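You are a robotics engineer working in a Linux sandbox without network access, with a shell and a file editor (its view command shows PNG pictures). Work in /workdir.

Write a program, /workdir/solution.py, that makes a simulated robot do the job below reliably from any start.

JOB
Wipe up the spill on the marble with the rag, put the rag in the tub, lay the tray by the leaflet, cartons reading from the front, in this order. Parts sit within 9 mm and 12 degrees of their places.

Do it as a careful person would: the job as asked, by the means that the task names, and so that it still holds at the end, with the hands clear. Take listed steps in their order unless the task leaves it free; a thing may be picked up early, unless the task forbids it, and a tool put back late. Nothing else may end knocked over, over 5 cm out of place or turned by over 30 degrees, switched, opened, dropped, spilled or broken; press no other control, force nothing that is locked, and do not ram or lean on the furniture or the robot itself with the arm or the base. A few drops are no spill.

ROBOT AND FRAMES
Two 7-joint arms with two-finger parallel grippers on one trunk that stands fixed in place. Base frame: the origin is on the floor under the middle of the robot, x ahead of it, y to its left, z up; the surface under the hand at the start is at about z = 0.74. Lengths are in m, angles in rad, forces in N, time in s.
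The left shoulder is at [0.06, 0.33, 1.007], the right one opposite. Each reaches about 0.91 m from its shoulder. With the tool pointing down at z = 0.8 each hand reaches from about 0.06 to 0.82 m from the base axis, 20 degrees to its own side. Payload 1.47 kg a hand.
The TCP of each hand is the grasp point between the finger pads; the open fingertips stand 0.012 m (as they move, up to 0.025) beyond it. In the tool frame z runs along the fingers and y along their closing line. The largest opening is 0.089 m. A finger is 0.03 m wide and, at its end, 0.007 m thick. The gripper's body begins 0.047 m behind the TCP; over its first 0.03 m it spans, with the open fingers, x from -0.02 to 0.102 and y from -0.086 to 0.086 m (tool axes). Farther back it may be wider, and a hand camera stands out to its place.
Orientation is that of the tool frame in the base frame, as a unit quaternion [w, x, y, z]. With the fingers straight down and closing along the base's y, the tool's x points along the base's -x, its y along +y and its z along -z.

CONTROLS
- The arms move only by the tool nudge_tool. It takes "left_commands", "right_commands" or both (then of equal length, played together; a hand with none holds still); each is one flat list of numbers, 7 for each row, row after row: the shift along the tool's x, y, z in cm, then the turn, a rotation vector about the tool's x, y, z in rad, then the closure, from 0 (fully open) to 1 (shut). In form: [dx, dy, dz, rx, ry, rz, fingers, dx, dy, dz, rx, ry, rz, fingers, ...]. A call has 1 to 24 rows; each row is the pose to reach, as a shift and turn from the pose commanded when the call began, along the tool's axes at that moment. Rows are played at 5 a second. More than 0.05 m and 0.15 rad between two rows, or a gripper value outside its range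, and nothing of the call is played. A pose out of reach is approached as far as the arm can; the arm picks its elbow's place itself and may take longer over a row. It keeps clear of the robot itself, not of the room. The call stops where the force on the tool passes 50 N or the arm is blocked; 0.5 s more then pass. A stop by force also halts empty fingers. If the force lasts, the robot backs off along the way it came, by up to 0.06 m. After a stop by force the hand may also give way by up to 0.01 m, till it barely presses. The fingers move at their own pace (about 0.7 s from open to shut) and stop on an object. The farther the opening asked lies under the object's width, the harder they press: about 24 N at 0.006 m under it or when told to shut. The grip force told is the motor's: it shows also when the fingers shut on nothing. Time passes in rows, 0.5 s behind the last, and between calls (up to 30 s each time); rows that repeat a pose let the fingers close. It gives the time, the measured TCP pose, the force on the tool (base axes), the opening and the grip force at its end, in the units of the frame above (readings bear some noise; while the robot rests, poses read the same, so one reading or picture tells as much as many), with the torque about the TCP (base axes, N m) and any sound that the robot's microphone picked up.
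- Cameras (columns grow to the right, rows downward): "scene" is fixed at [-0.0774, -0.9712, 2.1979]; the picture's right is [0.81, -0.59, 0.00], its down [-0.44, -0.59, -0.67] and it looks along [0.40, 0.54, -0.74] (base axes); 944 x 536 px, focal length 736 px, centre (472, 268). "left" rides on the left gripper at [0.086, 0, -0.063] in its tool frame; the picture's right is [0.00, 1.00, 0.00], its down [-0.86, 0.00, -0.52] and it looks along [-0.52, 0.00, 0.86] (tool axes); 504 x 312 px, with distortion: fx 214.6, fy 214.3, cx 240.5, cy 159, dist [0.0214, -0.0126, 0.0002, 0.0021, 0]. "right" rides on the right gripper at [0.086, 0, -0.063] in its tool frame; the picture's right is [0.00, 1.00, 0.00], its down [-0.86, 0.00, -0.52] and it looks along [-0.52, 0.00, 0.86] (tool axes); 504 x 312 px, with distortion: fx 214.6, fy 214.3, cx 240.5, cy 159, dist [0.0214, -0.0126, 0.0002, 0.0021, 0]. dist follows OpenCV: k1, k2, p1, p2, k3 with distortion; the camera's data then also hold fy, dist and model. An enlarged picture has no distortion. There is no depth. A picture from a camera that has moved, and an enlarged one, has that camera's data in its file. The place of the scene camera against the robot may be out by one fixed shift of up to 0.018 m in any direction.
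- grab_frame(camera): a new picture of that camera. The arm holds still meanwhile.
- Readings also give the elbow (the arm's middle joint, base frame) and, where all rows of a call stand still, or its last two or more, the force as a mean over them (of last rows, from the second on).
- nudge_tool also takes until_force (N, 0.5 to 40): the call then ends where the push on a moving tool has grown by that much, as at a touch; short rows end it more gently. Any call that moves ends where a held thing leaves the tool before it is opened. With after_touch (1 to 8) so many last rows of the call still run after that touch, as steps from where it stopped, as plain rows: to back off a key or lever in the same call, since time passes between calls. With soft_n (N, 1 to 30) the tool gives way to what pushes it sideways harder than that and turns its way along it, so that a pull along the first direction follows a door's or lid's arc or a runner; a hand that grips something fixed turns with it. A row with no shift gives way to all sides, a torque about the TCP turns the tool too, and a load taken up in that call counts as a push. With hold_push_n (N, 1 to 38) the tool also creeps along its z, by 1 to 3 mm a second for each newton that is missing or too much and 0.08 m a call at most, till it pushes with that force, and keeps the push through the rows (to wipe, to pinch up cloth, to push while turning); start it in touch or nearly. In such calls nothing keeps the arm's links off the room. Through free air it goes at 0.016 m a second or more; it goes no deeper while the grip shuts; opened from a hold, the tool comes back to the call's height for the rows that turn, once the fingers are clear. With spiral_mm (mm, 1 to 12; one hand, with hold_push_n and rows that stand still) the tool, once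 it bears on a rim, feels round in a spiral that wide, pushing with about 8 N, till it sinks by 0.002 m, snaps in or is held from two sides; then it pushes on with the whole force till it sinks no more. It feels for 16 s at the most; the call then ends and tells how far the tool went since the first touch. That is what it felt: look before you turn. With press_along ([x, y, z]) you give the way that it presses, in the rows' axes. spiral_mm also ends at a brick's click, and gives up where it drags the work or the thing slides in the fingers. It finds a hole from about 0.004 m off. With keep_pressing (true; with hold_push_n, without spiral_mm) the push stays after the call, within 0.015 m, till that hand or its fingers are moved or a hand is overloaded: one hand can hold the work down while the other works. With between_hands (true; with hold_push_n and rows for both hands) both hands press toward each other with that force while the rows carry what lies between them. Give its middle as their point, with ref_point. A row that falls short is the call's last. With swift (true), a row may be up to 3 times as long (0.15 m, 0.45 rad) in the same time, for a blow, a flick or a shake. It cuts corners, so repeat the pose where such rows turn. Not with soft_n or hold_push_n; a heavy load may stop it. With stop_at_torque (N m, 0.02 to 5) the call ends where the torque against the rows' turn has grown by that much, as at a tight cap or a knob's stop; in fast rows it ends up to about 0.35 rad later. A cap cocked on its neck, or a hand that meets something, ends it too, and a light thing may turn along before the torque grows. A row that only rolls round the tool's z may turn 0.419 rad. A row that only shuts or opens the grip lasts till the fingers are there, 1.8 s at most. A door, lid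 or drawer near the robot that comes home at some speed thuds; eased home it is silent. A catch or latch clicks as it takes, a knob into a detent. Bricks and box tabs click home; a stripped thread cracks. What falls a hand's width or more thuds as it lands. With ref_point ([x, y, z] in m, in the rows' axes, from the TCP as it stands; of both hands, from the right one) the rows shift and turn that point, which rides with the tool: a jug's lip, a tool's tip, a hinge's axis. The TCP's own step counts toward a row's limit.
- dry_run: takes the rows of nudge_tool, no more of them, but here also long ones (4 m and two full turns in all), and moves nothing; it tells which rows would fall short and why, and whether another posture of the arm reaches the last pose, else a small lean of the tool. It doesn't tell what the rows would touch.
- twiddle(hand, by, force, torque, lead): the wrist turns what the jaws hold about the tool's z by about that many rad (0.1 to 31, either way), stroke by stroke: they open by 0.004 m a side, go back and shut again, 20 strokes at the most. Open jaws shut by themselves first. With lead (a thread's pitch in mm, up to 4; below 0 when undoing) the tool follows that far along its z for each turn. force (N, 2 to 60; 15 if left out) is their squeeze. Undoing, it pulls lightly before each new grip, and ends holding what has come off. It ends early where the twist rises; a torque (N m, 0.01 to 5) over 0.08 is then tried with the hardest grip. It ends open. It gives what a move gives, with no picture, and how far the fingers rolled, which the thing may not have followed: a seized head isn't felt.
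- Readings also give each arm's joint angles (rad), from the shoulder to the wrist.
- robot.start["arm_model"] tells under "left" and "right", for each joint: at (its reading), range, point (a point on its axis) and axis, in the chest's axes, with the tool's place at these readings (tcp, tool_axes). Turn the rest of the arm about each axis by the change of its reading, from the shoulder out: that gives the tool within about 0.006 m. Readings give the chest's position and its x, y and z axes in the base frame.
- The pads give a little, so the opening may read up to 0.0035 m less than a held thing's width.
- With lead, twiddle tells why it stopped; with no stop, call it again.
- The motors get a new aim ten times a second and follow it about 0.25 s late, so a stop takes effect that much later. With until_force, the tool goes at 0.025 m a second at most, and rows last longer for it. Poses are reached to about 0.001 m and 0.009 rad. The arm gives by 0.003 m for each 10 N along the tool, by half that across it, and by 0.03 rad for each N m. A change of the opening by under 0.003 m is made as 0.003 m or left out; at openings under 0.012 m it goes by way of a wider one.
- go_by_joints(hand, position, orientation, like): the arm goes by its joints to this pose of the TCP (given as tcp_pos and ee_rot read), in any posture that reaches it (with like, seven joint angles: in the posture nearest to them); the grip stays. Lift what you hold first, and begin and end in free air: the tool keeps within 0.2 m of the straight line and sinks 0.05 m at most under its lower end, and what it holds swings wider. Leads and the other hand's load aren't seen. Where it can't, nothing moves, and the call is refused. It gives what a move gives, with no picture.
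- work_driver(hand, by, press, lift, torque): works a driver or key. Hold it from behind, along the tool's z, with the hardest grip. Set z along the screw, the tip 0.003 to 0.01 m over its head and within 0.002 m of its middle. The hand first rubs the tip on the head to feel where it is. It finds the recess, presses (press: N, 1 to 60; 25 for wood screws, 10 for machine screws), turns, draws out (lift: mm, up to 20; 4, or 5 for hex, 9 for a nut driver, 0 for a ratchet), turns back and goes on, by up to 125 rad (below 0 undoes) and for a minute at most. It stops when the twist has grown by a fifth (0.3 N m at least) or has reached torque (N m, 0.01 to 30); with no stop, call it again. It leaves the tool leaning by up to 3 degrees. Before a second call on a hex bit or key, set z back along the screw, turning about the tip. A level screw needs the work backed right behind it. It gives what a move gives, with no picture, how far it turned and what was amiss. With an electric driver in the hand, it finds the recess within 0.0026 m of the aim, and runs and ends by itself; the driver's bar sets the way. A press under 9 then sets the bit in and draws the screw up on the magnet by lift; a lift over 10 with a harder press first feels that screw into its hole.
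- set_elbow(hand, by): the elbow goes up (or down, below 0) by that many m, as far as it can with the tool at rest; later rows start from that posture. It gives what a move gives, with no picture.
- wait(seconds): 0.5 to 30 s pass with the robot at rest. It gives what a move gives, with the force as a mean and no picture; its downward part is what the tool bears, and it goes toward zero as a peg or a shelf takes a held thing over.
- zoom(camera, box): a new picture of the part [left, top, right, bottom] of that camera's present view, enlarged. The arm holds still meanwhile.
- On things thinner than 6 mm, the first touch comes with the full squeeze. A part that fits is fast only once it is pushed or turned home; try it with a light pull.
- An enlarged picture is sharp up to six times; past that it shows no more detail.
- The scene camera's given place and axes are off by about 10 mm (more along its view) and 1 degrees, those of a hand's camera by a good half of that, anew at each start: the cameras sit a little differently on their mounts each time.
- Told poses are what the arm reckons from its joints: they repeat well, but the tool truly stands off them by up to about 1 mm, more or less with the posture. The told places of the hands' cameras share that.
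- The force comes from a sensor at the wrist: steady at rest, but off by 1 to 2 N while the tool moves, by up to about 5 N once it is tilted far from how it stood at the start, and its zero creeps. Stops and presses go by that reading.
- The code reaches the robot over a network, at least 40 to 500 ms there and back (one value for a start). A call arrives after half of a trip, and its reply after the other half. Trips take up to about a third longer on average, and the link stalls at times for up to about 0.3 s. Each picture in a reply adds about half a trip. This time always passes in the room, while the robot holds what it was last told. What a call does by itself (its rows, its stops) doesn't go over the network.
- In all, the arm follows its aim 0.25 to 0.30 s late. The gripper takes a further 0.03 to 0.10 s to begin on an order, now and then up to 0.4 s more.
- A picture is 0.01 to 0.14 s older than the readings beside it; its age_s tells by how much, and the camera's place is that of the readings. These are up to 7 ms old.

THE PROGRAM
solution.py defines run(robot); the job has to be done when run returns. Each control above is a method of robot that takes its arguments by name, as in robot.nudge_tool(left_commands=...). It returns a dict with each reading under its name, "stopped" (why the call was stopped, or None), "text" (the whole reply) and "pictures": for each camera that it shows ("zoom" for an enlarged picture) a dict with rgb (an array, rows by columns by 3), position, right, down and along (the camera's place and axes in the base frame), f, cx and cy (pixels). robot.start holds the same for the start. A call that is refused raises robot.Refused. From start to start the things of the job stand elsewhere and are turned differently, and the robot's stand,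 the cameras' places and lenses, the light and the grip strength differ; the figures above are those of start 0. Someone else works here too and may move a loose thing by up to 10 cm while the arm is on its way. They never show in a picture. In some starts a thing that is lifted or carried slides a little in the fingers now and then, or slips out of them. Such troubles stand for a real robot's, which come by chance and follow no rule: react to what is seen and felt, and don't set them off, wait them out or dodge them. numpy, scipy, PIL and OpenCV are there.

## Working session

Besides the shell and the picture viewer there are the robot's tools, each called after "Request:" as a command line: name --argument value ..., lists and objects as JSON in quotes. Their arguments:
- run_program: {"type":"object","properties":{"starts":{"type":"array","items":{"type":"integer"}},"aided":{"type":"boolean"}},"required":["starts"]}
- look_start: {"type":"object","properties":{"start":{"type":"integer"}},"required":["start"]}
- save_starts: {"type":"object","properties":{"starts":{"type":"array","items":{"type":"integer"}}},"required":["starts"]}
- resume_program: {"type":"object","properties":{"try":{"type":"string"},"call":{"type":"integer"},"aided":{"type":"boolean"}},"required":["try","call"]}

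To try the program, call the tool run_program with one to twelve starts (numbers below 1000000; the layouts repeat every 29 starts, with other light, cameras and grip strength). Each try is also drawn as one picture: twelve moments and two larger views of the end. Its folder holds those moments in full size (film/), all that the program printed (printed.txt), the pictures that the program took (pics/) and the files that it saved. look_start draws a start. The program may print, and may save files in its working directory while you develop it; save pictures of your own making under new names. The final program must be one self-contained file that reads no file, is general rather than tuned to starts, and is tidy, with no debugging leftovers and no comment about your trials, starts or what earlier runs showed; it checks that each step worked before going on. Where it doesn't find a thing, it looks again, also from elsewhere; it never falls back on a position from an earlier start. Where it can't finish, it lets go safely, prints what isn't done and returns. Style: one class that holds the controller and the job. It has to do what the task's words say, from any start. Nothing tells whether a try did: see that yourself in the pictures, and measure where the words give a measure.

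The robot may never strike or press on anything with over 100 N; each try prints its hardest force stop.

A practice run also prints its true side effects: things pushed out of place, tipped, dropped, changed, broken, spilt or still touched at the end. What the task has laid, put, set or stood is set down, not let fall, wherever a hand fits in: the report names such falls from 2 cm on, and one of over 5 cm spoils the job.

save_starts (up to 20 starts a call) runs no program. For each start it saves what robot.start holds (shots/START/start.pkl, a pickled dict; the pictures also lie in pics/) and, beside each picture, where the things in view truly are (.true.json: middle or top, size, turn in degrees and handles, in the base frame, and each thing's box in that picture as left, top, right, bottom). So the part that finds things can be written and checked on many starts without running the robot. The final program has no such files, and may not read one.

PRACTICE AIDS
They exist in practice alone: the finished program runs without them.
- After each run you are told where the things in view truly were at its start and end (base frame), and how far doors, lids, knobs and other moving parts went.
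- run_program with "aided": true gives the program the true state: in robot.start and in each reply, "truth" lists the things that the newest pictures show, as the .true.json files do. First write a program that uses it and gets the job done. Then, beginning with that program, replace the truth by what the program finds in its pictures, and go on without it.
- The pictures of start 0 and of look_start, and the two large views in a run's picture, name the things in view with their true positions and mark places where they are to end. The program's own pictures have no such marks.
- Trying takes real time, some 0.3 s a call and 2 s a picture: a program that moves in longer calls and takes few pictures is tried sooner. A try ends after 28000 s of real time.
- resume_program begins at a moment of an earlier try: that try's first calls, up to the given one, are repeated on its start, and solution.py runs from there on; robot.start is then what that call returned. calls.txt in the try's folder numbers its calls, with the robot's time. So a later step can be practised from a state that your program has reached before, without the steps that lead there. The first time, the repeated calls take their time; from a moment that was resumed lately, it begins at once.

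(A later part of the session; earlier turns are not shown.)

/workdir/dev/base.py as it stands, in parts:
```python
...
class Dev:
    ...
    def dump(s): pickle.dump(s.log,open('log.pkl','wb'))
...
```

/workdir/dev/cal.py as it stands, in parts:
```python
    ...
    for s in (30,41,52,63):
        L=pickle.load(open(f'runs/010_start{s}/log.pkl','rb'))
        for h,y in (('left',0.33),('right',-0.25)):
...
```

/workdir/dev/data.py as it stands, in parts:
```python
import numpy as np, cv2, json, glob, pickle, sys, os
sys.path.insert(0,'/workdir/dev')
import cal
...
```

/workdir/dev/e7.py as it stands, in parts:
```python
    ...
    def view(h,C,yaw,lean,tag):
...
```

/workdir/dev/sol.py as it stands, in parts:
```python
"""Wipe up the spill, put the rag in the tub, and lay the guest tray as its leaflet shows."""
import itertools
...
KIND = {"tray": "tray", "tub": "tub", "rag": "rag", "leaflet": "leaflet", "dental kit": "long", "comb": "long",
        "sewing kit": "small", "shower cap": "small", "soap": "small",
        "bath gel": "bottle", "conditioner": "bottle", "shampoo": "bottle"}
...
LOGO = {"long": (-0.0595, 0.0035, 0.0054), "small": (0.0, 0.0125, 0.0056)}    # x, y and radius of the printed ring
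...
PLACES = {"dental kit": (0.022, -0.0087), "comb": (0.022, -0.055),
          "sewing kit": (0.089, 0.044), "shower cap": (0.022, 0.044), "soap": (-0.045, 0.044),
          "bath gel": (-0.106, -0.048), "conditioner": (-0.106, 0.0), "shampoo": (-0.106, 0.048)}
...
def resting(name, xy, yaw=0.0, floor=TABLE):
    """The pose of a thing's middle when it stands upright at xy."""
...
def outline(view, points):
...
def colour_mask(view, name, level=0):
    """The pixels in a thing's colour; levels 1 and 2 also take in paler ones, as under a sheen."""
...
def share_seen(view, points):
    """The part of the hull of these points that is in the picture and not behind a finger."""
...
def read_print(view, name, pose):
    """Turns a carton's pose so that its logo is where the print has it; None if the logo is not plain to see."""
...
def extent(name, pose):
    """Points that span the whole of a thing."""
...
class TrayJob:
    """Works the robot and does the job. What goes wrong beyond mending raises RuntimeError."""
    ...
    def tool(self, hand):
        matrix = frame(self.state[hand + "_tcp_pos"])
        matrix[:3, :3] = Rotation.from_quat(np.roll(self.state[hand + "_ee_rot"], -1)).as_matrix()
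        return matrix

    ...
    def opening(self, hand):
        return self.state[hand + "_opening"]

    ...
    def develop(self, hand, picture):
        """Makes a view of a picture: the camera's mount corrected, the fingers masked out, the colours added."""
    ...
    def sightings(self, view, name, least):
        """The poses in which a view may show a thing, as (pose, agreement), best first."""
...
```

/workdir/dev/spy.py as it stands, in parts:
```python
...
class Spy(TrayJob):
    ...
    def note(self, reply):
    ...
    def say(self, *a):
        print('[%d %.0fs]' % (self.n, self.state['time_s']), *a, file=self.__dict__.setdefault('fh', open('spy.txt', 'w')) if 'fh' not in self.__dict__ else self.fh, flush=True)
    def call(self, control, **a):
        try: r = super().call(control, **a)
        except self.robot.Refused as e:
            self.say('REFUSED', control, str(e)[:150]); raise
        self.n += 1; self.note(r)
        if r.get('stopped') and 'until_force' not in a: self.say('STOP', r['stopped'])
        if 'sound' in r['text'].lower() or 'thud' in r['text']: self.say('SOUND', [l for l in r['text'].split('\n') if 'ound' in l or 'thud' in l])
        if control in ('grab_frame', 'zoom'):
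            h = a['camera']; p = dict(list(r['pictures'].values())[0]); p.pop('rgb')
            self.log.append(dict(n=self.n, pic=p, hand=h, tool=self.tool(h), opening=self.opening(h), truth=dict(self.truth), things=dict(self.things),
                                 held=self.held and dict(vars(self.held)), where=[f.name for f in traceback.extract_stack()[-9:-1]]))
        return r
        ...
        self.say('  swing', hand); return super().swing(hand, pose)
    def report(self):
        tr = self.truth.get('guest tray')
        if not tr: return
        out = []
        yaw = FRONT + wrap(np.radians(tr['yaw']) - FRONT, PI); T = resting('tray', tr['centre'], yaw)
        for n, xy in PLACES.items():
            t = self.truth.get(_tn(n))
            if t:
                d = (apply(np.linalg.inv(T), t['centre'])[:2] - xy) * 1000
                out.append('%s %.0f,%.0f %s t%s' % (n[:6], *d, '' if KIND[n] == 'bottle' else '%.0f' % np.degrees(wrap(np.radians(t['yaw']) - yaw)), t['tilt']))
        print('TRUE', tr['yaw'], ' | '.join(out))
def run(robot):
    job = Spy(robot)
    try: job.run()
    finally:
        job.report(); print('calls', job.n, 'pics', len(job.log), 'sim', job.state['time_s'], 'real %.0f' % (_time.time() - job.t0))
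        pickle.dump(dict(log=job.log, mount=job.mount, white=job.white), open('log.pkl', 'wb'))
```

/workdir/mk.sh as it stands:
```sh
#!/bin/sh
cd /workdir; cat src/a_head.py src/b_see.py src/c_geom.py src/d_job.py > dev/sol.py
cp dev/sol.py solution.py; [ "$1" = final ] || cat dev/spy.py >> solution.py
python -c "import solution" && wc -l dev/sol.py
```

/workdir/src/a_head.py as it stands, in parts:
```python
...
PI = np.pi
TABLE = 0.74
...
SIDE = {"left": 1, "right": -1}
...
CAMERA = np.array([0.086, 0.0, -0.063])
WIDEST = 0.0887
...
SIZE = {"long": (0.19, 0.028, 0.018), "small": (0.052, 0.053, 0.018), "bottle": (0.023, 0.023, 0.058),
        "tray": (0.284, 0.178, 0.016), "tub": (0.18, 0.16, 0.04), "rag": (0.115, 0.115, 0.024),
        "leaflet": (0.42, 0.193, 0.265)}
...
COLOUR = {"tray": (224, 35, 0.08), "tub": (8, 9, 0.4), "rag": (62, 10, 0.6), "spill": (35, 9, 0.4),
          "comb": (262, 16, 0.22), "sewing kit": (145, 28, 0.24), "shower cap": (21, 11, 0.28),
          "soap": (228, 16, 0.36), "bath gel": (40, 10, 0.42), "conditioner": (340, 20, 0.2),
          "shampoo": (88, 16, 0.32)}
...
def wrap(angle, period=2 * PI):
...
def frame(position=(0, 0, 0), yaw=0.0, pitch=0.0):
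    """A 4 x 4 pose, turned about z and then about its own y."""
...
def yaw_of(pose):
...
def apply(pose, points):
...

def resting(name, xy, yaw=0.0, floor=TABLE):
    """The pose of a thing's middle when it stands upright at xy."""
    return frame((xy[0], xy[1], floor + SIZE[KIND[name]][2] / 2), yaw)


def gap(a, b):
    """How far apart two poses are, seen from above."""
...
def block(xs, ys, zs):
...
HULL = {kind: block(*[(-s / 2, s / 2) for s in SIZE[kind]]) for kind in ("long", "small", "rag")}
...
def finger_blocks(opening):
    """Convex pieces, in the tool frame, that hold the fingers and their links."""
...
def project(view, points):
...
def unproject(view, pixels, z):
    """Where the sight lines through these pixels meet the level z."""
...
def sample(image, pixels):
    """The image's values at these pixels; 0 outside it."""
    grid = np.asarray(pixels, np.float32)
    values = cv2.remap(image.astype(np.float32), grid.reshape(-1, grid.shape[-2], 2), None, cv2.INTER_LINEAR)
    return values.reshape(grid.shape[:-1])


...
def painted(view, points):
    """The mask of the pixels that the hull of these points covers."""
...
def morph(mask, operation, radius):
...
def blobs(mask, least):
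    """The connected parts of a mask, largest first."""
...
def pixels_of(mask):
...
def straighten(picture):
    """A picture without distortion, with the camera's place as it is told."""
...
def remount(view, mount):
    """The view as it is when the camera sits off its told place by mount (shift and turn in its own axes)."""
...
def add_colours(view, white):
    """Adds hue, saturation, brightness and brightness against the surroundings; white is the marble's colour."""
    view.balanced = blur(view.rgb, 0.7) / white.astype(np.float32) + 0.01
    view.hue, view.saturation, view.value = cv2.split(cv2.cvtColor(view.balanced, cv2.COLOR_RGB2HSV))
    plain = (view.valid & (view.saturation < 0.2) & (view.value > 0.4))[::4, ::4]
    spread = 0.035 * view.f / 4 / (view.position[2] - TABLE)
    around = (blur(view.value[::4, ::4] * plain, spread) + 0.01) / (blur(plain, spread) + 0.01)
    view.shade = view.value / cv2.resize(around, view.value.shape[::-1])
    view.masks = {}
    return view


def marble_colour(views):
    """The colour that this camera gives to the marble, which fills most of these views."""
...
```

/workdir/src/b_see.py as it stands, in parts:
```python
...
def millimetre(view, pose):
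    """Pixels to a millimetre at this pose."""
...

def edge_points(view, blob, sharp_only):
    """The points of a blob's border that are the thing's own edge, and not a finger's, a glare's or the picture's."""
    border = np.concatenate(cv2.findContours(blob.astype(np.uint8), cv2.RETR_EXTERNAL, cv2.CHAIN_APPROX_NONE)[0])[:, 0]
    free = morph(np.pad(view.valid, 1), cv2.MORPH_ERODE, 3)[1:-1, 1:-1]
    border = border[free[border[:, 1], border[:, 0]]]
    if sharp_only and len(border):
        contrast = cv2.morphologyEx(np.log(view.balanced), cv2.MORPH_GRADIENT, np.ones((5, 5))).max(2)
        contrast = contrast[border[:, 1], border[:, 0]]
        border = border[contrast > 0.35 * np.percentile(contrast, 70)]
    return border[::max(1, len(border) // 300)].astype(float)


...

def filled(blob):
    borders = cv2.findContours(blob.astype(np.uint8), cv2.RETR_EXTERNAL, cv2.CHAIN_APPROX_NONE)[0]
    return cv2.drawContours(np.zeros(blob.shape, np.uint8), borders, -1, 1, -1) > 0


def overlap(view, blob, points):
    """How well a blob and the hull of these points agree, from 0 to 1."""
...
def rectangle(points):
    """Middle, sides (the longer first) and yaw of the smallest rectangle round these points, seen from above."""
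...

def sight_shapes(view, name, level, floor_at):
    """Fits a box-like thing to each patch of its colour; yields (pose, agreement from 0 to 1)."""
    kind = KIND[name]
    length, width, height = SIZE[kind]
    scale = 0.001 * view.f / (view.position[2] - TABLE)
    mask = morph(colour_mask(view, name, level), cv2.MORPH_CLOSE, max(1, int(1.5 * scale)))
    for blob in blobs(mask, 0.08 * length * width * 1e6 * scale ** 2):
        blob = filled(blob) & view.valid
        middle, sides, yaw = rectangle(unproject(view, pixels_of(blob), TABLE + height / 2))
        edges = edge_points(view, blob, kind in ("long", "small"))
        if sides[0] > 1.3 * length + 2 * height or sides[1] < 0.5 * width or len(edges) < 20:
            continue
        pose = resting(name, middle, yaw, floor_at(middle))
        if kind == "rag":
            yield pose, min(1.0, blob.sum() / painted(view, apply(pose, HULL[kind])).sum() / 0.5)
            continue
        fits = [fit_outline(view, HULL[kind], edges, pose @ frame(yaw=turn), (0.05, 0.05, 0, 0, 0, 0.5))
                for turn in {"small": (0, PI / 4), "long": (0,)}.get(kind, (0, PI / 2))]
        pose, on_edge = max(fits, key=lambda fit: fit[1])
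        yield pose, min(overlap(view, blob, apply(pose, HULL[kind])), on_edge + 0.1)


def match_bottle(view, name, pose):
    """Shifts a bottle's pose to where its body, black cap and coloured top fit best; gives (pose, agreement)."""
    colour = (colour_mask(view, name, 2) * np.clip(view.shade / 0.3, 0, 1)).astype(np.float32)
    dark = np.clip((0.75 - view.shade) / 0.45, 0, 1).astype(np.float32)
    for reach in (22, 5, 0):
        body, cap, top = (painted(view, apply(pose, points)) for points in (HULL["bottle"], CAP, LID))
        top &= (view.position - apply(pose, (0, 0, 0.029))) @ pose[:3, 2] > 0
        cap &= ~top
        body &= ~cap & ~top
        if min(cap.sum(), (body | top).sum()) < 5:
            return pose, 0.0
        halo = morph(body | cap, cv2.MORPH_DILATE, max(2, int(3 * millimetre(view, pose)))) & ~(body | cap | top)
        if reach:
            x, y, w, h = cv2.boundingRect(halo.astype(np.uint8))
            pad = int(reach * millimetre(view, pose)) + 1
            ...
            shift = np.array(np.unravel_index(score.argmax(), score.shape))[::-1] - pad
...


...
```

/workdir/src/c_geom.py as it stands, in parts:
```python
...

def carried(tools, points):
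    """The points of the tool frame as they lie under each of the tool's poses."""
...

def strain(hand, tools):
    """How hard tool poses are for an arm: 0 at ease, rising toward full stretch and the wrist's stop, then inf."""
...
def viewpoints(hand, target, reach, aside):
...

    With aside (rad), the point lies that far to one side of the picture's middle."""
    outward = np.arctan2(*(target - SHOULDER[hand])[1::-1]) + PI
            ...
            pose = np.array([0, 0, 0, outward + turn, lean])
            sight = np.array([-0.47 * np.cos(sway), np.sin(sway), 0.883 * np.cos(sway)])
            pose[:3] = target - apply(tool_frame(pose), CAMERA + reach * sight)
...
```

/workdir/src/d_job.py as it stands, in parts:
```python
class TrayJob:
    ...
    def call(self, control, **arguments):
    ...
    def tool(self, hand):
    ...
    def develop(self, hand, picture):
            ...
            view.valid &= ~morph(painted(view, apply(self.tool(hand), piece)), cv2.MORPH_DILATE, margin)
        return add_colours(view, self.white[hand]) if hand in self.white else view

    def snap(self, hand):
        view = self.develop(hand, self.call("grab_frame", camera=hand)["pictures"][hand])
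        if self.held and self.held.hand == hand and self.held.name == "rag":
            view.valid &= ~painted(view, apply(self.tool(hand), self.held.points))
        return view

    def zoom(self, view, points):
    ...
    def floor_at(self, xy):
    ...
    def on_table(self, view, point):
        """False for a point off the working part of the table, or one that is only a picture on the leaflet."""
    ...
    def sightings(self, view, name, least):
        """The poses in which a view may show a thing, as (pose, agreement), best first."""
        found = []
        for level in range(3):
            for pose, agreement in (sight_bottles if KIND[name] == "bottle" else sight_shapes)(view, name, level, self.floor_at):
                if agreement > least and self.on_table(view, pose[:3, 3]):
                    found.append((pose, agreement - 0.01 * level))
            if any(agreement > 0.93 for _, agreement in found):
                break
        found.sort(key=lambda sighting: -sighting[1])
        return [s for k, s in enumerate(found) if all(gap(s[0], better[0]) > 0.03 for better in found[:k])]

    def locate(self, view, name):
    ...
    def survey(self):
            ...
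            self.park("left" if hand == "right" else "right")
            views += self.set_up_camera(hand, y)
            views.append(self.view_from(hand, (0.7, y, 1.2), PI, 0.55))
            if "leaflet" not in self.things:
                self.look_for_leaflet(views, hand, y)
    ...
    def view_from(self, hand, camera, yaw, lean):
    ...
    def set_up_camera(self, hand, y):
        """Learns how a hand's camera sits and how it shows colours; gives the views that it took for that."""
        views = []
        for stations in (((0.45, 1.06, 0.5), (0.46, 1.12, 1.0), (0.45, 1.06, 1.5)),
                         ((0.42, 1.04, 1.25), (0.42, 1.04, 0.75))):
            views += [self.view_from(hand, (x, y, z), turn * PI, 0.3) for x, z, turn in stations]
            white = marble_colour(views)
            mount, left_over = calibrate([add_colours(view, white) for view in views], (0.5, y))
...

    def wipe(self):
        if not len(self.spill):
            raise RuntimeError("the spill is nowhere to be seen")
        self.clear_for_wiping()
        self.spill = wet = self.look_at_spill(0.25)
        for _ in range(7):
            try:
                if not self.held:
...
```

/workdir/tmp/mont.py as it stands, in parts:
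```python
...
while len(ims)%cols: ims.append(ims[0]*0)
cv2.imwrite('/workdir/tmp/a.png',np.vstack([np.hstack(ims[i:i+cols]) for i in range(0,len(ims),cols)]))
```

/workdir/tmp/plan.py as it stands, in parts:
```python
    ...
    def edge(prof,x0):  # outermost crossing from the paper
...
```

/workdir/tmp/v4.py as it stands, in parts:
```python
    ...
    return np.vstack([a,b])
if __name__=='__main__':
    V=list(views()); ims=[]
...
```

```bash
cd /workdir && cat > dev/rl.py <<'E'
"""replay of logged pictures: load(run) -> list of entries with .view()"""
import sys,pickle,glob,cv2,numpy as np
sys.path.insert(0,'/workdir/dev')
import sol
from sol import *
_TN = {'tray': 'guest tray', 'tub': 'tub', 'rag': 'rag', 'leaflet': 'leaflet'}
def tn(n): return _TN.get(n, n + (' bottle' if KIND[n] == 'bottle' else ' carton'))
def tpose(e,n):
    t=e['truth'].get(tn(n))
    if t:
        c=t.get('centre',t.get('top')); p=resting(n,c,np.radians(t.get('yaw',0)))
        if n in PLACES: p[2,3]=c[2]
        return p
class R:
    start={}
def load(run):
    d=glob.glob('/workdir/runs/'+run)[0]; L=pickle.load(open(d+'/log.pkl','rb')); out={}
    for e in L['log']:
        f=glob.glob(d+'/pics/%03d_*.png'%(e['n']+L.get('off',0)))
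        e['file']=f[0] if f else None; e['L']=L; e['run']=d.split('/')[-1]; out[e['n']]=e
    return out
def job(e):
    j=TrayJob(R); j.mount=e['L']['mount']; j.white=e['L']['white']; j.things=dict(e['things']); h=e['hand']
    j.state={h+'_tcp_pos':e['tool'][:3,3],h+'_ee_rot':np.roll(Rotation.from_matrix(e['tool'][:3,:3]).as_quat(),1),h+'_opening':e['opening']}
    j.held=e['held'] and SimpleNamespace(**e['held'])
    v=j.develop(h,dict(e['pic'],rgb=cv2.imread(e['file'])[...,::-1].copy()))
    return j,v
def sheet(ims,cols,w=400,f='/workdir/tmp/a.png'):
    ims=[cv2.resize(i,(w,int(w*0.62)),interpolation=cv2.INTER_AREA) for i in ims]
    while len(ims)%cols: ims.append(ims[0]*0)
    cv2.imwrite(f,np.vstack([np.hstack(ims[i:i+cols]) for i in range(0,len(ims),cols)])[...,::-1])
def draw(im,v,pts,col): cv2.polylines(im,[np.round(outline(v,pts)*16).astype(np.int32)],True,col,1,cv2.LINE_AA,4)
def text(im,s,y=16): cv2.putText(im,s,(4,y),0,0.55,(0,0,0),3); cv2.putText(im,s,(4,y),0,0.55,(255,255,0),1)
if __name__=='__main__':
    # rl.py run name n n n ... : pictures with the sightings of name ('-' for none)
    ims=[]
    for a in sys.argv[1:]:
        run,name,ns=a.split(':'); E=load(run); name=[k for k in KIND if k.startswith(name)] if name else None
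        for n in ns.split(','):
            e=E[int(n)]; j,v=job(e); im=(255*(v.rgb/255.)**0.8).astype(np.uint8); s=''
            cv2.drawContours(im,cv2.findContours((~v.valid).astype(np.uint8),cv2.RETR_LIST,cv2.CHAIN_APPROX_NONE)[0],-1,(120,0,0),1)
            if name:
                k=name[0]
                cv2.drawContours(im,cv2.findContours(colour_mask(v,k,0).astype(np.uint8),cv2.RETR_LIST,cv2.CHAIN_APPROX_NONE)[0],-1,(0,200,255),1)
                for p,ag in j.sightings(v,k,0.1)[:2]:
                    draw(im,v,extent(k,p),(255,0,0)); s+=' %.2f/%.2f'%(ag,share_seen(v,extent(k,p)))
                    if KIND[k] in LOGO: s+='P' if read_print(v,k,p) is not None else 'x'
            text(im,n+s); ims.append(im)
    sheet(ims,4)
E
ls runs/012_start0/pics | grep png | sed -n '8,22p' | tr '\n' ' '; python dev/rl.py 012_start0:dental:38,41,44,47,49,52,57,60 012_start0:bath:99,102,72,75 012_start0::184,187,190,193 2>&1 | tail -3; python - <<'E'
import sys; sys.path.insert(0,'/workdir/dev')
from rl import *
E=load('012_start0'); print([(n,e['where'][-2]) for n,e in E.items() if 60<n<204])
E
```

```text
013_zoom.png 014_zoom.png 015_zoom.png 016_zoom.png 017_zoom.png 019_zoom.png 020_zoom.png 021_zoom.png 022_zoom.png 023_zoom.png 029_right.png 032_right.png 034_right.png 037_right.png 038_zoom.png     v=j.develop(h,dict(e['pic'],rgb=cv2.imread(e['file'])[...,::-1].copy()))
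                                    ~~~~~~~~~~~~~~~~~~~~~^^^^^^^^^^
TypeError: 'NoneType' object is not subscriptable
[(62, 'views_of'), (63, 'locate'), (65, 'views_of'), (66, 'locate'), (68, 'views_of'), (69, 'locate'), (71, 'pick'), (72, 'locate'), (75, 'pick'), (79, 'put'), (85, 'views_of'), (86, 'locate'), (88, 'pick'), (89, 'locate'), (92, 'pick'), (96, 'put'), (98, 'put'), (102, 'put'), (107, 'views_of'), (108, 'locate'), (110, 'views_of'), (111, 'locate'), (112, 'locate'), (114, 'pick'), (115, 'locate'), (118, 'pick'), (122, 'put'), (124, 'put'), (128, 'put'), (133, 'views_of'), (134, 'locate'), (137, 'views_of'), (138, 'locate'), (140, 'pick'), (141, 'locate'), (144, 'pick'), (148, 'put'), (150, 'put'), (154, 'put'), (159, 'views_of'), (160, 'locate'), (163, 'views_of'), (164, 'look_at_spill'), (166, 'views_of'), (167, 'locate'), (170, 'take_rag'), (184, 'views_of'), (186, 'views_of'), (189, 'views_of'), (191, 'views_of'), (193, 'views_of'), (195, 'views_of'), (198, 'views_of'), (201, 'views_of')]
```

```bash
cd /workdir && python - <<'E'
s=open('dev/rl.py').read()
s=s.replace("""    for e in L['log']:
        f=glob.glob(d+'/pics/%03d_*.png'%(e['n']+L.get('off',0)))
        e['file']=f[0] if f else None;""","""    F=sorted([f for f in glob.glob(d+'/pics/*.png') if '/000_' not in f],key=lambda f:int(f.split('/')[-1].split('_')[0]))
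    assert len(F)==len(L['log']),(len(F),len(L['log']))
    for e,f in zip(L['log'],F):
        e['file']=f;""")
open('dev/rl.py','w').write(s)
E
python dev/rl.py 012_start0:dental:38,41,44,47,49,52,57,60 012_start0:bath:75,79,96,102 012_start0::184,186,189,191 2>&1 | tail -3
```

```text
(no output)
```

View /workdir/tmp/a.png

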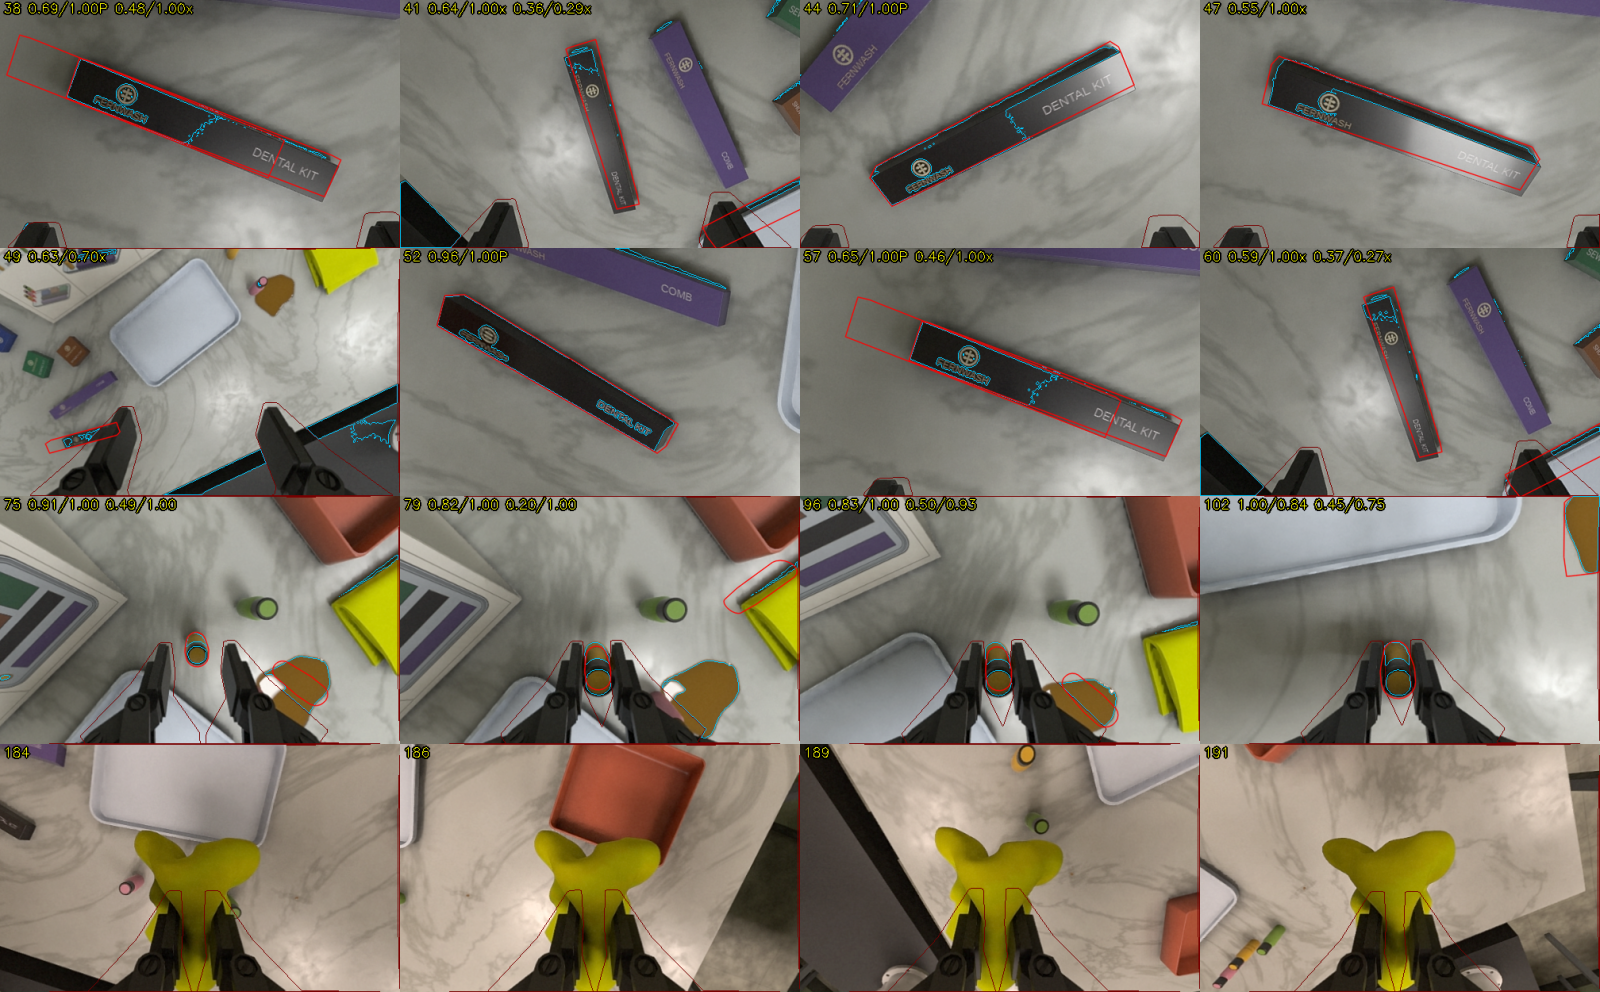

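```bash
cd /workdir && python - <<'E'
s=open('src/b_see.py').read()
i=s.index('def sight_shapes'); j=s.index('def match_bottle')
s=s[:i]+'''def patches_of(view, name, level):
    """The patches of a thing's colour that are not too large for it: (mask, middle, sides, yaw) of each."""
    length, width, height = SIZE[KIND[name]]
    scale = 0.001 * view.f / (view.position[2] - TABLE)
    mask = morph(colour_mask(view, name, level), cv2.MORPH_CLOSE, max(1, int(1.5 * scale)))
    for blob in blobs(mask, 0.08 * length * width * 1e6 * scale ** 2):
        blob = filled(blob) & view.valid
        middle, sides, yaw = rectangle(unproject(view, pixels_of(blob), TABLE + height * 0.6))
        if sides[0] < 1.3 * length + 2 * height and 0.5 * width < sides[1] < 1.5 * width + 2 * height:
            yield blob, middle, sides, yaw


def sight_large(view, name, level, floor_at):
    """Fits the tray, the tub or the rag to each patch of its colour; yields (pose, agreement from 0 to 1)."""
    for blob, middle, _, yaw in patches_of(view, name, level):
        pose, edges = resting(name, middle, yaw), edge_points(view, blob)
        if name == "rag":
            yield pose, min(1.0, blob.sum() / painted(view, apply(pose, HULL[name])).sum() / 0.35)
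        elif len(edges) >= 20:
            pose, on_edge = max((fit_outline(view, HULL[name], edges, pose @ frame(yaw=turn)) for turn in (0, PI / 2)),
                                key=lambda fit: fit[1])
            yield pose, min(overlap(view, blob, apply(pose, HULL[name])), on_edge + 0.1)


def edge_steps(view, kind, poses):
    """The change of colour across each piece of a carton's edges, for each of some poses that lie close together.

    Also gives which pieces are in view, and which belong to the outline."""
    corners, middle = HULL[kind], poses[len(poses) // 2]
    pixels = project(view, apply(middle, corners))
    order = cv2.convexHull(pixels.astype(np.float32), returnPoints=False)[:, 0]
    contour = {tuple(sorted(pair)) for pair in zip(order, np.roll(order, 1))}
    points, normals, outer = [], [], []
    for a, b in sorted(contour | {(1, 3), (3, 7), (5, 7), (1, 5)}):
        side = pixels[b] - pixels[a]
        count = round(np.linalg.norm(corners[b] - corners[a]) / 0.009)
        if np.linalg.norm(side) > 3 * count:
            points.append(np.linspace(corners[a], corners[b], 4 * count + 2)[1:-1])
            normals += [side[::-1] * (1, -1) / np.linalg.norm(side)] * 4 * count
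            outer += [(a, b) in contour] * count
    if not points:
        return np.zeros((len(poses), 1)), np.zeros((len(poses), 1), bool), np.ones(1, bool)
    pixels = project(view, carried(poses, np.concatenate(points)))
    across = np.array(normals) * np.clip(0.9 * millimetre(view, middle), 1.2, 2.2)
    steps = (sample(view.logarithm, pixels + across) - sample(view.logarithm, pixels - across))
    seen = sample(view.inner, pixels).reshape(len(poses), -1, 4).min(2) > 0.99
    return abs(steps.reshape(len(poses), -1, 4, 3).mean(2)).max(2) * seen, seen, np.array(outer)


def fit_edges(view, kind, pose, stages):
    """Moves a carton's pose onto its edges, trying in each stage all the given changes of it (in its own frame).

    Returns the pose and the part of its visible outline along which there is an edge."""
    for changes in stages:
        poses = pose @ changes
        steps, seen, outer = edge_steps(view, kind, poses)
        best = np.where(seen, np.sqrt(np.minimum(steps, 1.0)), 0.25).sum(1).argmax()
        pose = poses[best]
    return pose, (steps[best, outer] > 0.07).sum() / max(8, seen[best, outer].sum())


def level_changes(along, across, turn):
    """All changes of a pose in its level plane; each of the three ranges is (step, steps to either side)."""
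    return np.array([frame((x, y, 0), yaw) for x, y, yaw in
                     block(*(step * np.arange(-count, count + 1) for step, count in (along, across, turn)))])


FINE = level_changes((0.0005, 3), (0.0005, 3), (0.005, 3))
SEARCH = {"long": [level_changes((0, 0), (0.0013, 7), (0.013, 7)), level_changes((0.0012, 55), (0, 0), (0, 0)), FINE],
          "small": [level_changes((0.0015, 5), (0.0015, 5), (0.045, 5)), level_changes((0.0007, 2), (0.0007, 2), (0.015, 3)), FINE]}


def has_colour(view, name, pose):
    """Whether the top of a carton in this pose shows its colour, be it pale under a sheen."""
    top = painted(view, apply(pose, HULL[KIND[name]][1::2] * (0.9, 0.8, 1))) & view.valid
    if top.sum() < 20:
        return False
    if name in COLOUR:
        return colour_mask(view, name, 2)[top].mean() > 0.4
    return colour_mask(view, name, 2)[top].mean() > 0.25 and np.median((view.value * view.saturation)[top]) < 0.07


def sight_carton(view, name, guess):
    """Fits a carton near a guessed pose; gives (pose, agreement from 0 to 1)."""
    pose, on_edge = fit_edges(view, KIND[name], guess, SEARCH[KIND[name]])
    return pose, on_edge * has_colour(view, name, pose)


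def sight_cartons(view, name, level, floor_at):
    """Fits a carton to each patch of its colour; yields (pose, agreement from 0 to 1)."""
    for blob, middle, _, yaw in patches_of(view, name, level):
        pose, edges = resting(name, middle, yaw, floor_at(middle)), edge_points(view, blob)
        if KIND[name] == "small" and len(edges) >= 20:
            pose = max((fit_outline(view, HULL["small"], edges, pose @ frame(yaw=turn)) for turn in (0, PI / 4)),
                       key=lambda fit: fit[1])[0]
        yield sight_carton(view, name, pose)


'''+s[j:]
i=s.index('def edge_points'); j=s.index('def filled')
s=s[:i]+'''def edge_points(view, blob):
    """The points of a blob's border that are the thing's own edge, and not a finger's or the picture's."""
    border = np.concatenate(cv2.findContours(blob.astype(np.uint8), cv2.RETR_EXTERNAL, cv2.CHAIN_APPROX_NONE)[0])[:, 0]
    border = border[view.inner[border[:, 1], border[:, 0]]]
    return border[::max(1, len(border) // 300)].astype(float)


def fit_outline(view, hull, edges, pose):
    """Slides and turns a pose till the hull's outline lies on the edge points; also gives the part that then do."""
    unit = max(1.0, 0.8 * millimetre(view, pose))

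    def moved(x):
        return pose @ frame((0.05 * x[0], 0.05 * x[1], 0), 0.5 * x[2])

    def misses(x):
        pixels = project(view, apply(moved(x), hull))
        corners = pixels[cv2.convexHull(pixels.astype(np.float32), returnPoints=False)[:, 0]]
        sides = np.roll(corners, -1, 0) - corners
        normals = sides[:, ::-1] * (1, -1) / (np.linalg.norm(sides, axis=1)[:, None] + 1e-9)
        return np.r_[((edges @ normals.T - (corners * normals).sum(1)).max(1) + 0.5) / unit, x]

    x = np.zeros(3)
    for loss, scale in (("soft_l1", 2.0), ("cauchy", 1.0)):
        result = least_squares(misses, x, loss=loss, f_scale=scale, max_nfev=30, ftol=1e-4)
        x = result.x
    return moved(x), np.mean(abs(result.fun[:len(edges)]) < 2.2)


'''+s[j:]
s+='''

SIGHT = {"long": sight_cartons, "small": sight_cartons, "bottle": sight_bottles,
         "tray": sight_large, "tub": sight_large, "rag": sight_large}
'''
open('src/b_see.py','w').write(s)

s=open('src/a_head.py').read()
s=s.replace("    return values.reshape(grid.shape[:-1])","    return values.reshape(grid.shape[:-1] + image.shape[2:])")
s=s.replace("    view.masks = {}\n","    view.logarithm = np.log(view.balanced + 0.08)\n    view.inner = morph(np.pad(view.valid, 1), cv2.MORPH_ERODE, 3)[1:-1, 1:-1]\n    view.masks = {}\n")
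s=s.replace('''def resting(''','''def carried(poses, points):
    """The points of a frame as they lie under each of its poses."""
    return points @ poses[:, :3, :3].transpose(0, 2, 1) + poses[:, None, :3, 3]


def resting(''')
open('src/a_head.py','w').write(s)

s=open('src/c_geom.py').read()
i=s.index('def carried'); j=s.index('def strain')
s=s[:i]+s[j:]
s=s.replace('''            sight = np.array([-0.47 * np.cos(sway), np.sin(sway), 0.883 * np.cos(sway)])''','''            dip = 0.25 if sway else 0.47
            sight = np.array([-np.sin(dip) * np.cos(sway), np.sin(sway), np.cos(dip) * np.cos(sway)])''')
s=s.replace("With aside (rad), the point lies that far to one side of the picture's middle.","With aside (rad), the point lies high in the picture and that far to one side, clear of what the hand holds.")
open('src/c_geom.py','w').write(s)

s=open('src/d_job.py').read()
s=s.replace('''        return add_colours(view, self.white[hand]) if hand in self.white else view

    def snap(self, hand):
        view = self.develop(hand, self.call("grab_frame", camera=hand)["pictures"][hand])
        if self.held and self.held.hand == hand and self.held.name == "rag":
            view.valid &= ~painted(view, apply(self.tool(hand), self.held.points))
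        return view
''','''        if self.held and self.held.name == "rag":
            view.valid &= ~morph(colour_mask(add_colours(view, self.white[hand]), "rag", 2), cv2.MORPH_DILATE, margin + 2)
        return add_colours(view, self.white[hand]) if hand in self.white else view

    def snap(self, hand):
        return self.develop(hand, self.call("grab_frame", camera=hand)["pictures"][hand])
''')
s=s.replace('''        found = []
        for level in range(3):
            for pose, agreement in (sight_bottles if KIND[name] == "bottle" else sight_shapes)(view, name, level, self.floor_at):
                if agreement > least and self.on_table(view, pose[:3, 3]):
                    found.append((pose, agreement - 0.01 * level))
            if any(agreement > 0.93 for _, agreement in found):
                break
        found.sort(key=lambda sighting: -sighting[1])
''','''        found = []
        if KIND[name] in LOGO and name in self.things and share_seen(view, extent(name, self.things[name])) > 0.5:
            found.append(sight_carton(view, name, self.things[name]))
        for level in range(3):
            found += [sighting for sighting in SIGHT[KIND[name]](view, name, level, self.floor_at)
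                      if self.on_table(view, sighting[0][:3, 3])]
            if any(agreement > 0.93 for _, agreement in found):
                break
        found = sorted((sighting for sighting in found if sighting[1] > least), key=lambda sighting: -sighting[1])
''')
s=s.replace('''            views += self.set_up_camera(hand, y)
            views.append(self.view_from(hand, (0.7, y, 1.2), PI, 0.55))
''','''            views += self.set_up_camera(hand, y)
''')
s=s.replace('''        for stations in (((0.45, 1.06, 0.5), (0.46, 1.12, 1.0), (0.45, 1.06, 1.5)),
                         ((0.42, 1.04, 1.25), (0.42, 1.04, 0.75))):
            views += [self.view_from(hand, (x, y, z), turn * PI, 0.3) for x, z, turn in stations]
''','''        for stations in (((0.45, 0, 1.06, 0.5), (0.46, -0.1, 1.1, 1), (0.46, 0.12, 1.1, 1), (0.45, 0, 1.06, 1.5)),
                         ((0.42, 0.08, 1.04, 1.25), (0.42, -0.08, 1.04, 0.75))):
            views += [self.view_from(hand, (x, y + dy, z), turn * PI, 0.3) for x, dy, z, turn in stations]
            views.append(self.view_from(hand, (0.7, y, 1.2), PI, 0.55))
''')
open('src/d_job.py','w').write(s)
E
./mk.sh; python dev/rl.py 012_start0:dental:38,41,44,47,49,52,57,60 2>&1 | tail -3
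cat > tmp/v2.py <<'E'
import sys,pickle,time; sys.path.insert(0,'dev')
from rl import *
D=pickle.load(open('tmp/D.pkl','rb'))
PER={'small':PI/2,'long':PI,'tray':PI,'tub':PI}
def views():
    for s in sorted({p['start'] for p in D}):
        for h in SIDE:
            Q=[p for p in D if p['start']==s and p['hand']==h]
            white=marble_colour([straighten(p['raw']) for p in Q[1:5]])
            for p in Q:
                v=straighten(p['raw']); 
                Rt=v.axes@np.linalg.inv(np.array([[0,1,0],[-0.8556,0,-0.5176],[-0.5176,0,0.8556]]).T)
                T=np.eye(4); T[:3,:3]=Rt; T[:3,3]=v.position-Rt@CAMERA
                v=remount(v,p['mount'])
                for b in finger_blocks(WIDEST): v.valid&=~morph(painted(v,apply(T,b)),cv2.MORPH_DILATE,2)
                v.T=p['T']; v.file=p['file']
                yield add_colours(v,white)
out=[]; j=TrayJob(R); t0=time.time()
for i,v in enumerate(views()):
    for n,k in KIND.items():
        if k not in sys.argv[1:]: continue
        P=tpose(dict(truth=v.T),n)
        if P is None: continue
        ts=share_seen(v,apply(P,HULL[k])); 
        c=[(p,a,share_seen(v,apply(p,HULL[k]))) for p,a in j.sightings(v,n,0.1)]
        rp=None
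        for p,a,s in c:
            if k in LOGO and gap(p,P)<0.01 and s>0.9:
                r=read_print(v,n,p); rp='none' if r is None else ('ok' if abs(wrap(yaw_of(r)-yaw_of(P)))<0.3 else 'WRONG')
        out.append(dict(i=i,n=n,ts=ts,mm=millimetre(v,P),rp=rp,zoom='zoom' in v.file,start='000_' in v.file,c=[((p[:2,3]-P[:2,3])*1000,np.degrees(wrap(yaw_of(p)-yaw_of(P),PER[k])) if k in PER else 0,a,s,p[2,2]>0.5,p[:2,3]) for p,a,s in c]))
pickle.dump(out,open('tmp/out.pkl','wb')); print(time.time()-t0)
E
python tmp/v2.py long small tray && python tmp/v3.py
```

```text
1487 dev/sol.py
47.93205499649048
tray 49 mean [0.7 0.2] d50/90/max [1.6 3.3 4.2] worst 29 yaw max 0.7 agree10 1.0 lying []
   miss []
   false [] 0
dental kit 54 mean [ 0.4 -0.2] d50/90/max [1.2 2.2 8. ] worst 130 yaw max 1.1 agree10 0.91 lying []
   miss [(42, 0.75), (43, 0.7)]
   false [(3, 0.83, (0.86, -0.05)), (80, 0.83, (0.94, -0.06)), (102, 0.88, (0.94, 0.04)), (114, 0.86, (0.96, -0.02)), (131, 0.97, (0.95, 0.01)), (164, 0.91, (0.98, 0.02))] 6
   print [((False, 0, 'none'), 1), ((False, 0, 'ok'), 5), ((False, 1, 'none'), 4), ((False, 1, 'ok'), 42), ((True, 2, 'none'), 1)]
comb 77 mean [ 0.1 -0.3] d50/90/max [0.9 2.  4.8] worst 23 yaw max 0.7 agree10 0.98 lying []
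   miss []
   false [(67, 0.86, (0.97, 0.25)), (80, 0.85, (0.9, -0.07)), (114, 0.94, (0.91, -0.04)), (140, 0.97, (0.87, 0.1))] 4
   print [((False, 0, 'none'), 2), ((False, 0, 'ok'), 12), ((False, 1, 'none'), 2), ((False, 1, 'ok'), 48), ((True, 2, 'ok'), 8)]
sewing kit 66 mean [0.4 0.4] d50/90/max [1.3 2.5 6.7] worst 131 yaw max 3.2 agree10 1.0 lying []
   miss [(5, 0.0)]
   false [(9, 0.91, (0.91, -0.03))] 1
   print [((False, 0, 'none'), 3), ((False, 0, 'ok'), 15), ((False, 1, 'ok'), 43)]
shower cap 85 mean [0.5 0.4] d50/90/max [1.1 2.4 8.5] worst 29 yaw max 2.9 agree10 1.0 lying []
   miss [(56, 0.0), (91, 0.0), (107, 0.0), (125, 0.0)]
   false [(9, 0.94, (0.91, 0.01))] 1
   print [((False, 0, 'none'), 5), ((False, 0, 'ok'), 21), ((False, 1, 'none'), 1), ((False, 1, 'ok'), 56)]
soap 63 mean [0.5 0.4] d50/90/max [1.3 2.3 3.5] worst 1 yaw max 7.9 agree10 1.0 lying []
   miss []
   false [(9, 0.88, (0.9, 0.05))] 1
   print [((False, 0, 'none'), 4), ((False, 0, 'ok'), 13), ((False, 1, 'none'), 1), ((False, 1, 'ok'), 32), ((True, 3, 'ok'), 8)]
```

View /workdir/tmp/a.png

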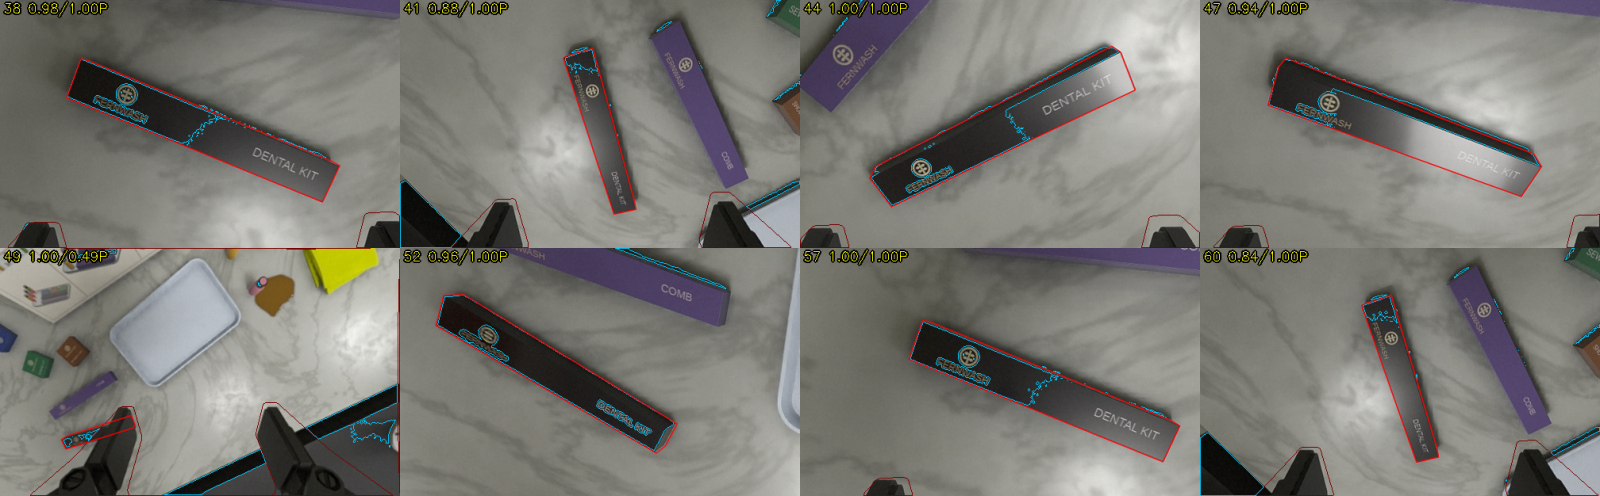

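```bash
cd /workdir && python - <<'E'
s=open('dev/spy.py').read()
s=s.replace("print('[%d %.0fs]' % (self.n, self.state['time_s'])","print('[%d %.0fs r%.0f]' % (self.n, self.state['time_s'], _time.time() - self.t0)")
s=s.replace("        self.n += 1; self.note(r)\n","        self.n += 1; self.note(r)\n        if self.n > LIMIT: raise KeyboardInterrupt('too many calls')\n")
s=s.replace("    def report(self):","""    def wipe(self):
        if WIPE: super().wipe()
    def stow_rag(self):
        if WIPE: super().stow_rag()
    def lay_tray(self):
        if LAY: super().lay_tray()
    def report(self):""")
s=s.replace("    try: job.run()\n","    try: job.run()\n    except KeyboardInterrupt as e: print('ABORT', e)\n")
open('dev/spy.py','w').write(s)
E
cat > mk.sh <<'E'
#!/bin/sh
# ./mk.sh final | lay | wipe | all
cd /workdir; cat src/a_head.py src/b_see.py src/c_geom.py src/d_job.py > dev/sol.py
cp dev/sol.py solution.py
case "$1" in
 final) ;;
 lay) cat dev/spy.py >> solution.py; echo "WIPE, LAY, LIMIT = False, True, ${2:-650}" >> solution.py;;
 wipe) cat dev/spy.py >> solution.py; echo "WIPE, LAY, LIMIT = True, False, ${2:-330}" >> solution.py;;
 *) cat dev/spy.py >> solution.py; echo "WIPE, LAY, LIMIT = True, True, ${2:-1000}" >> solution.py;;
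esac
python -c "import solution" && wc -l src/*.py | tr '\n' ' '
E
./mk.sh lay
```

```text
  242 src/a_head.py   289 src/b_see.py   195 src/c_geom.py   761 src/d_job.py  1487 total 
```

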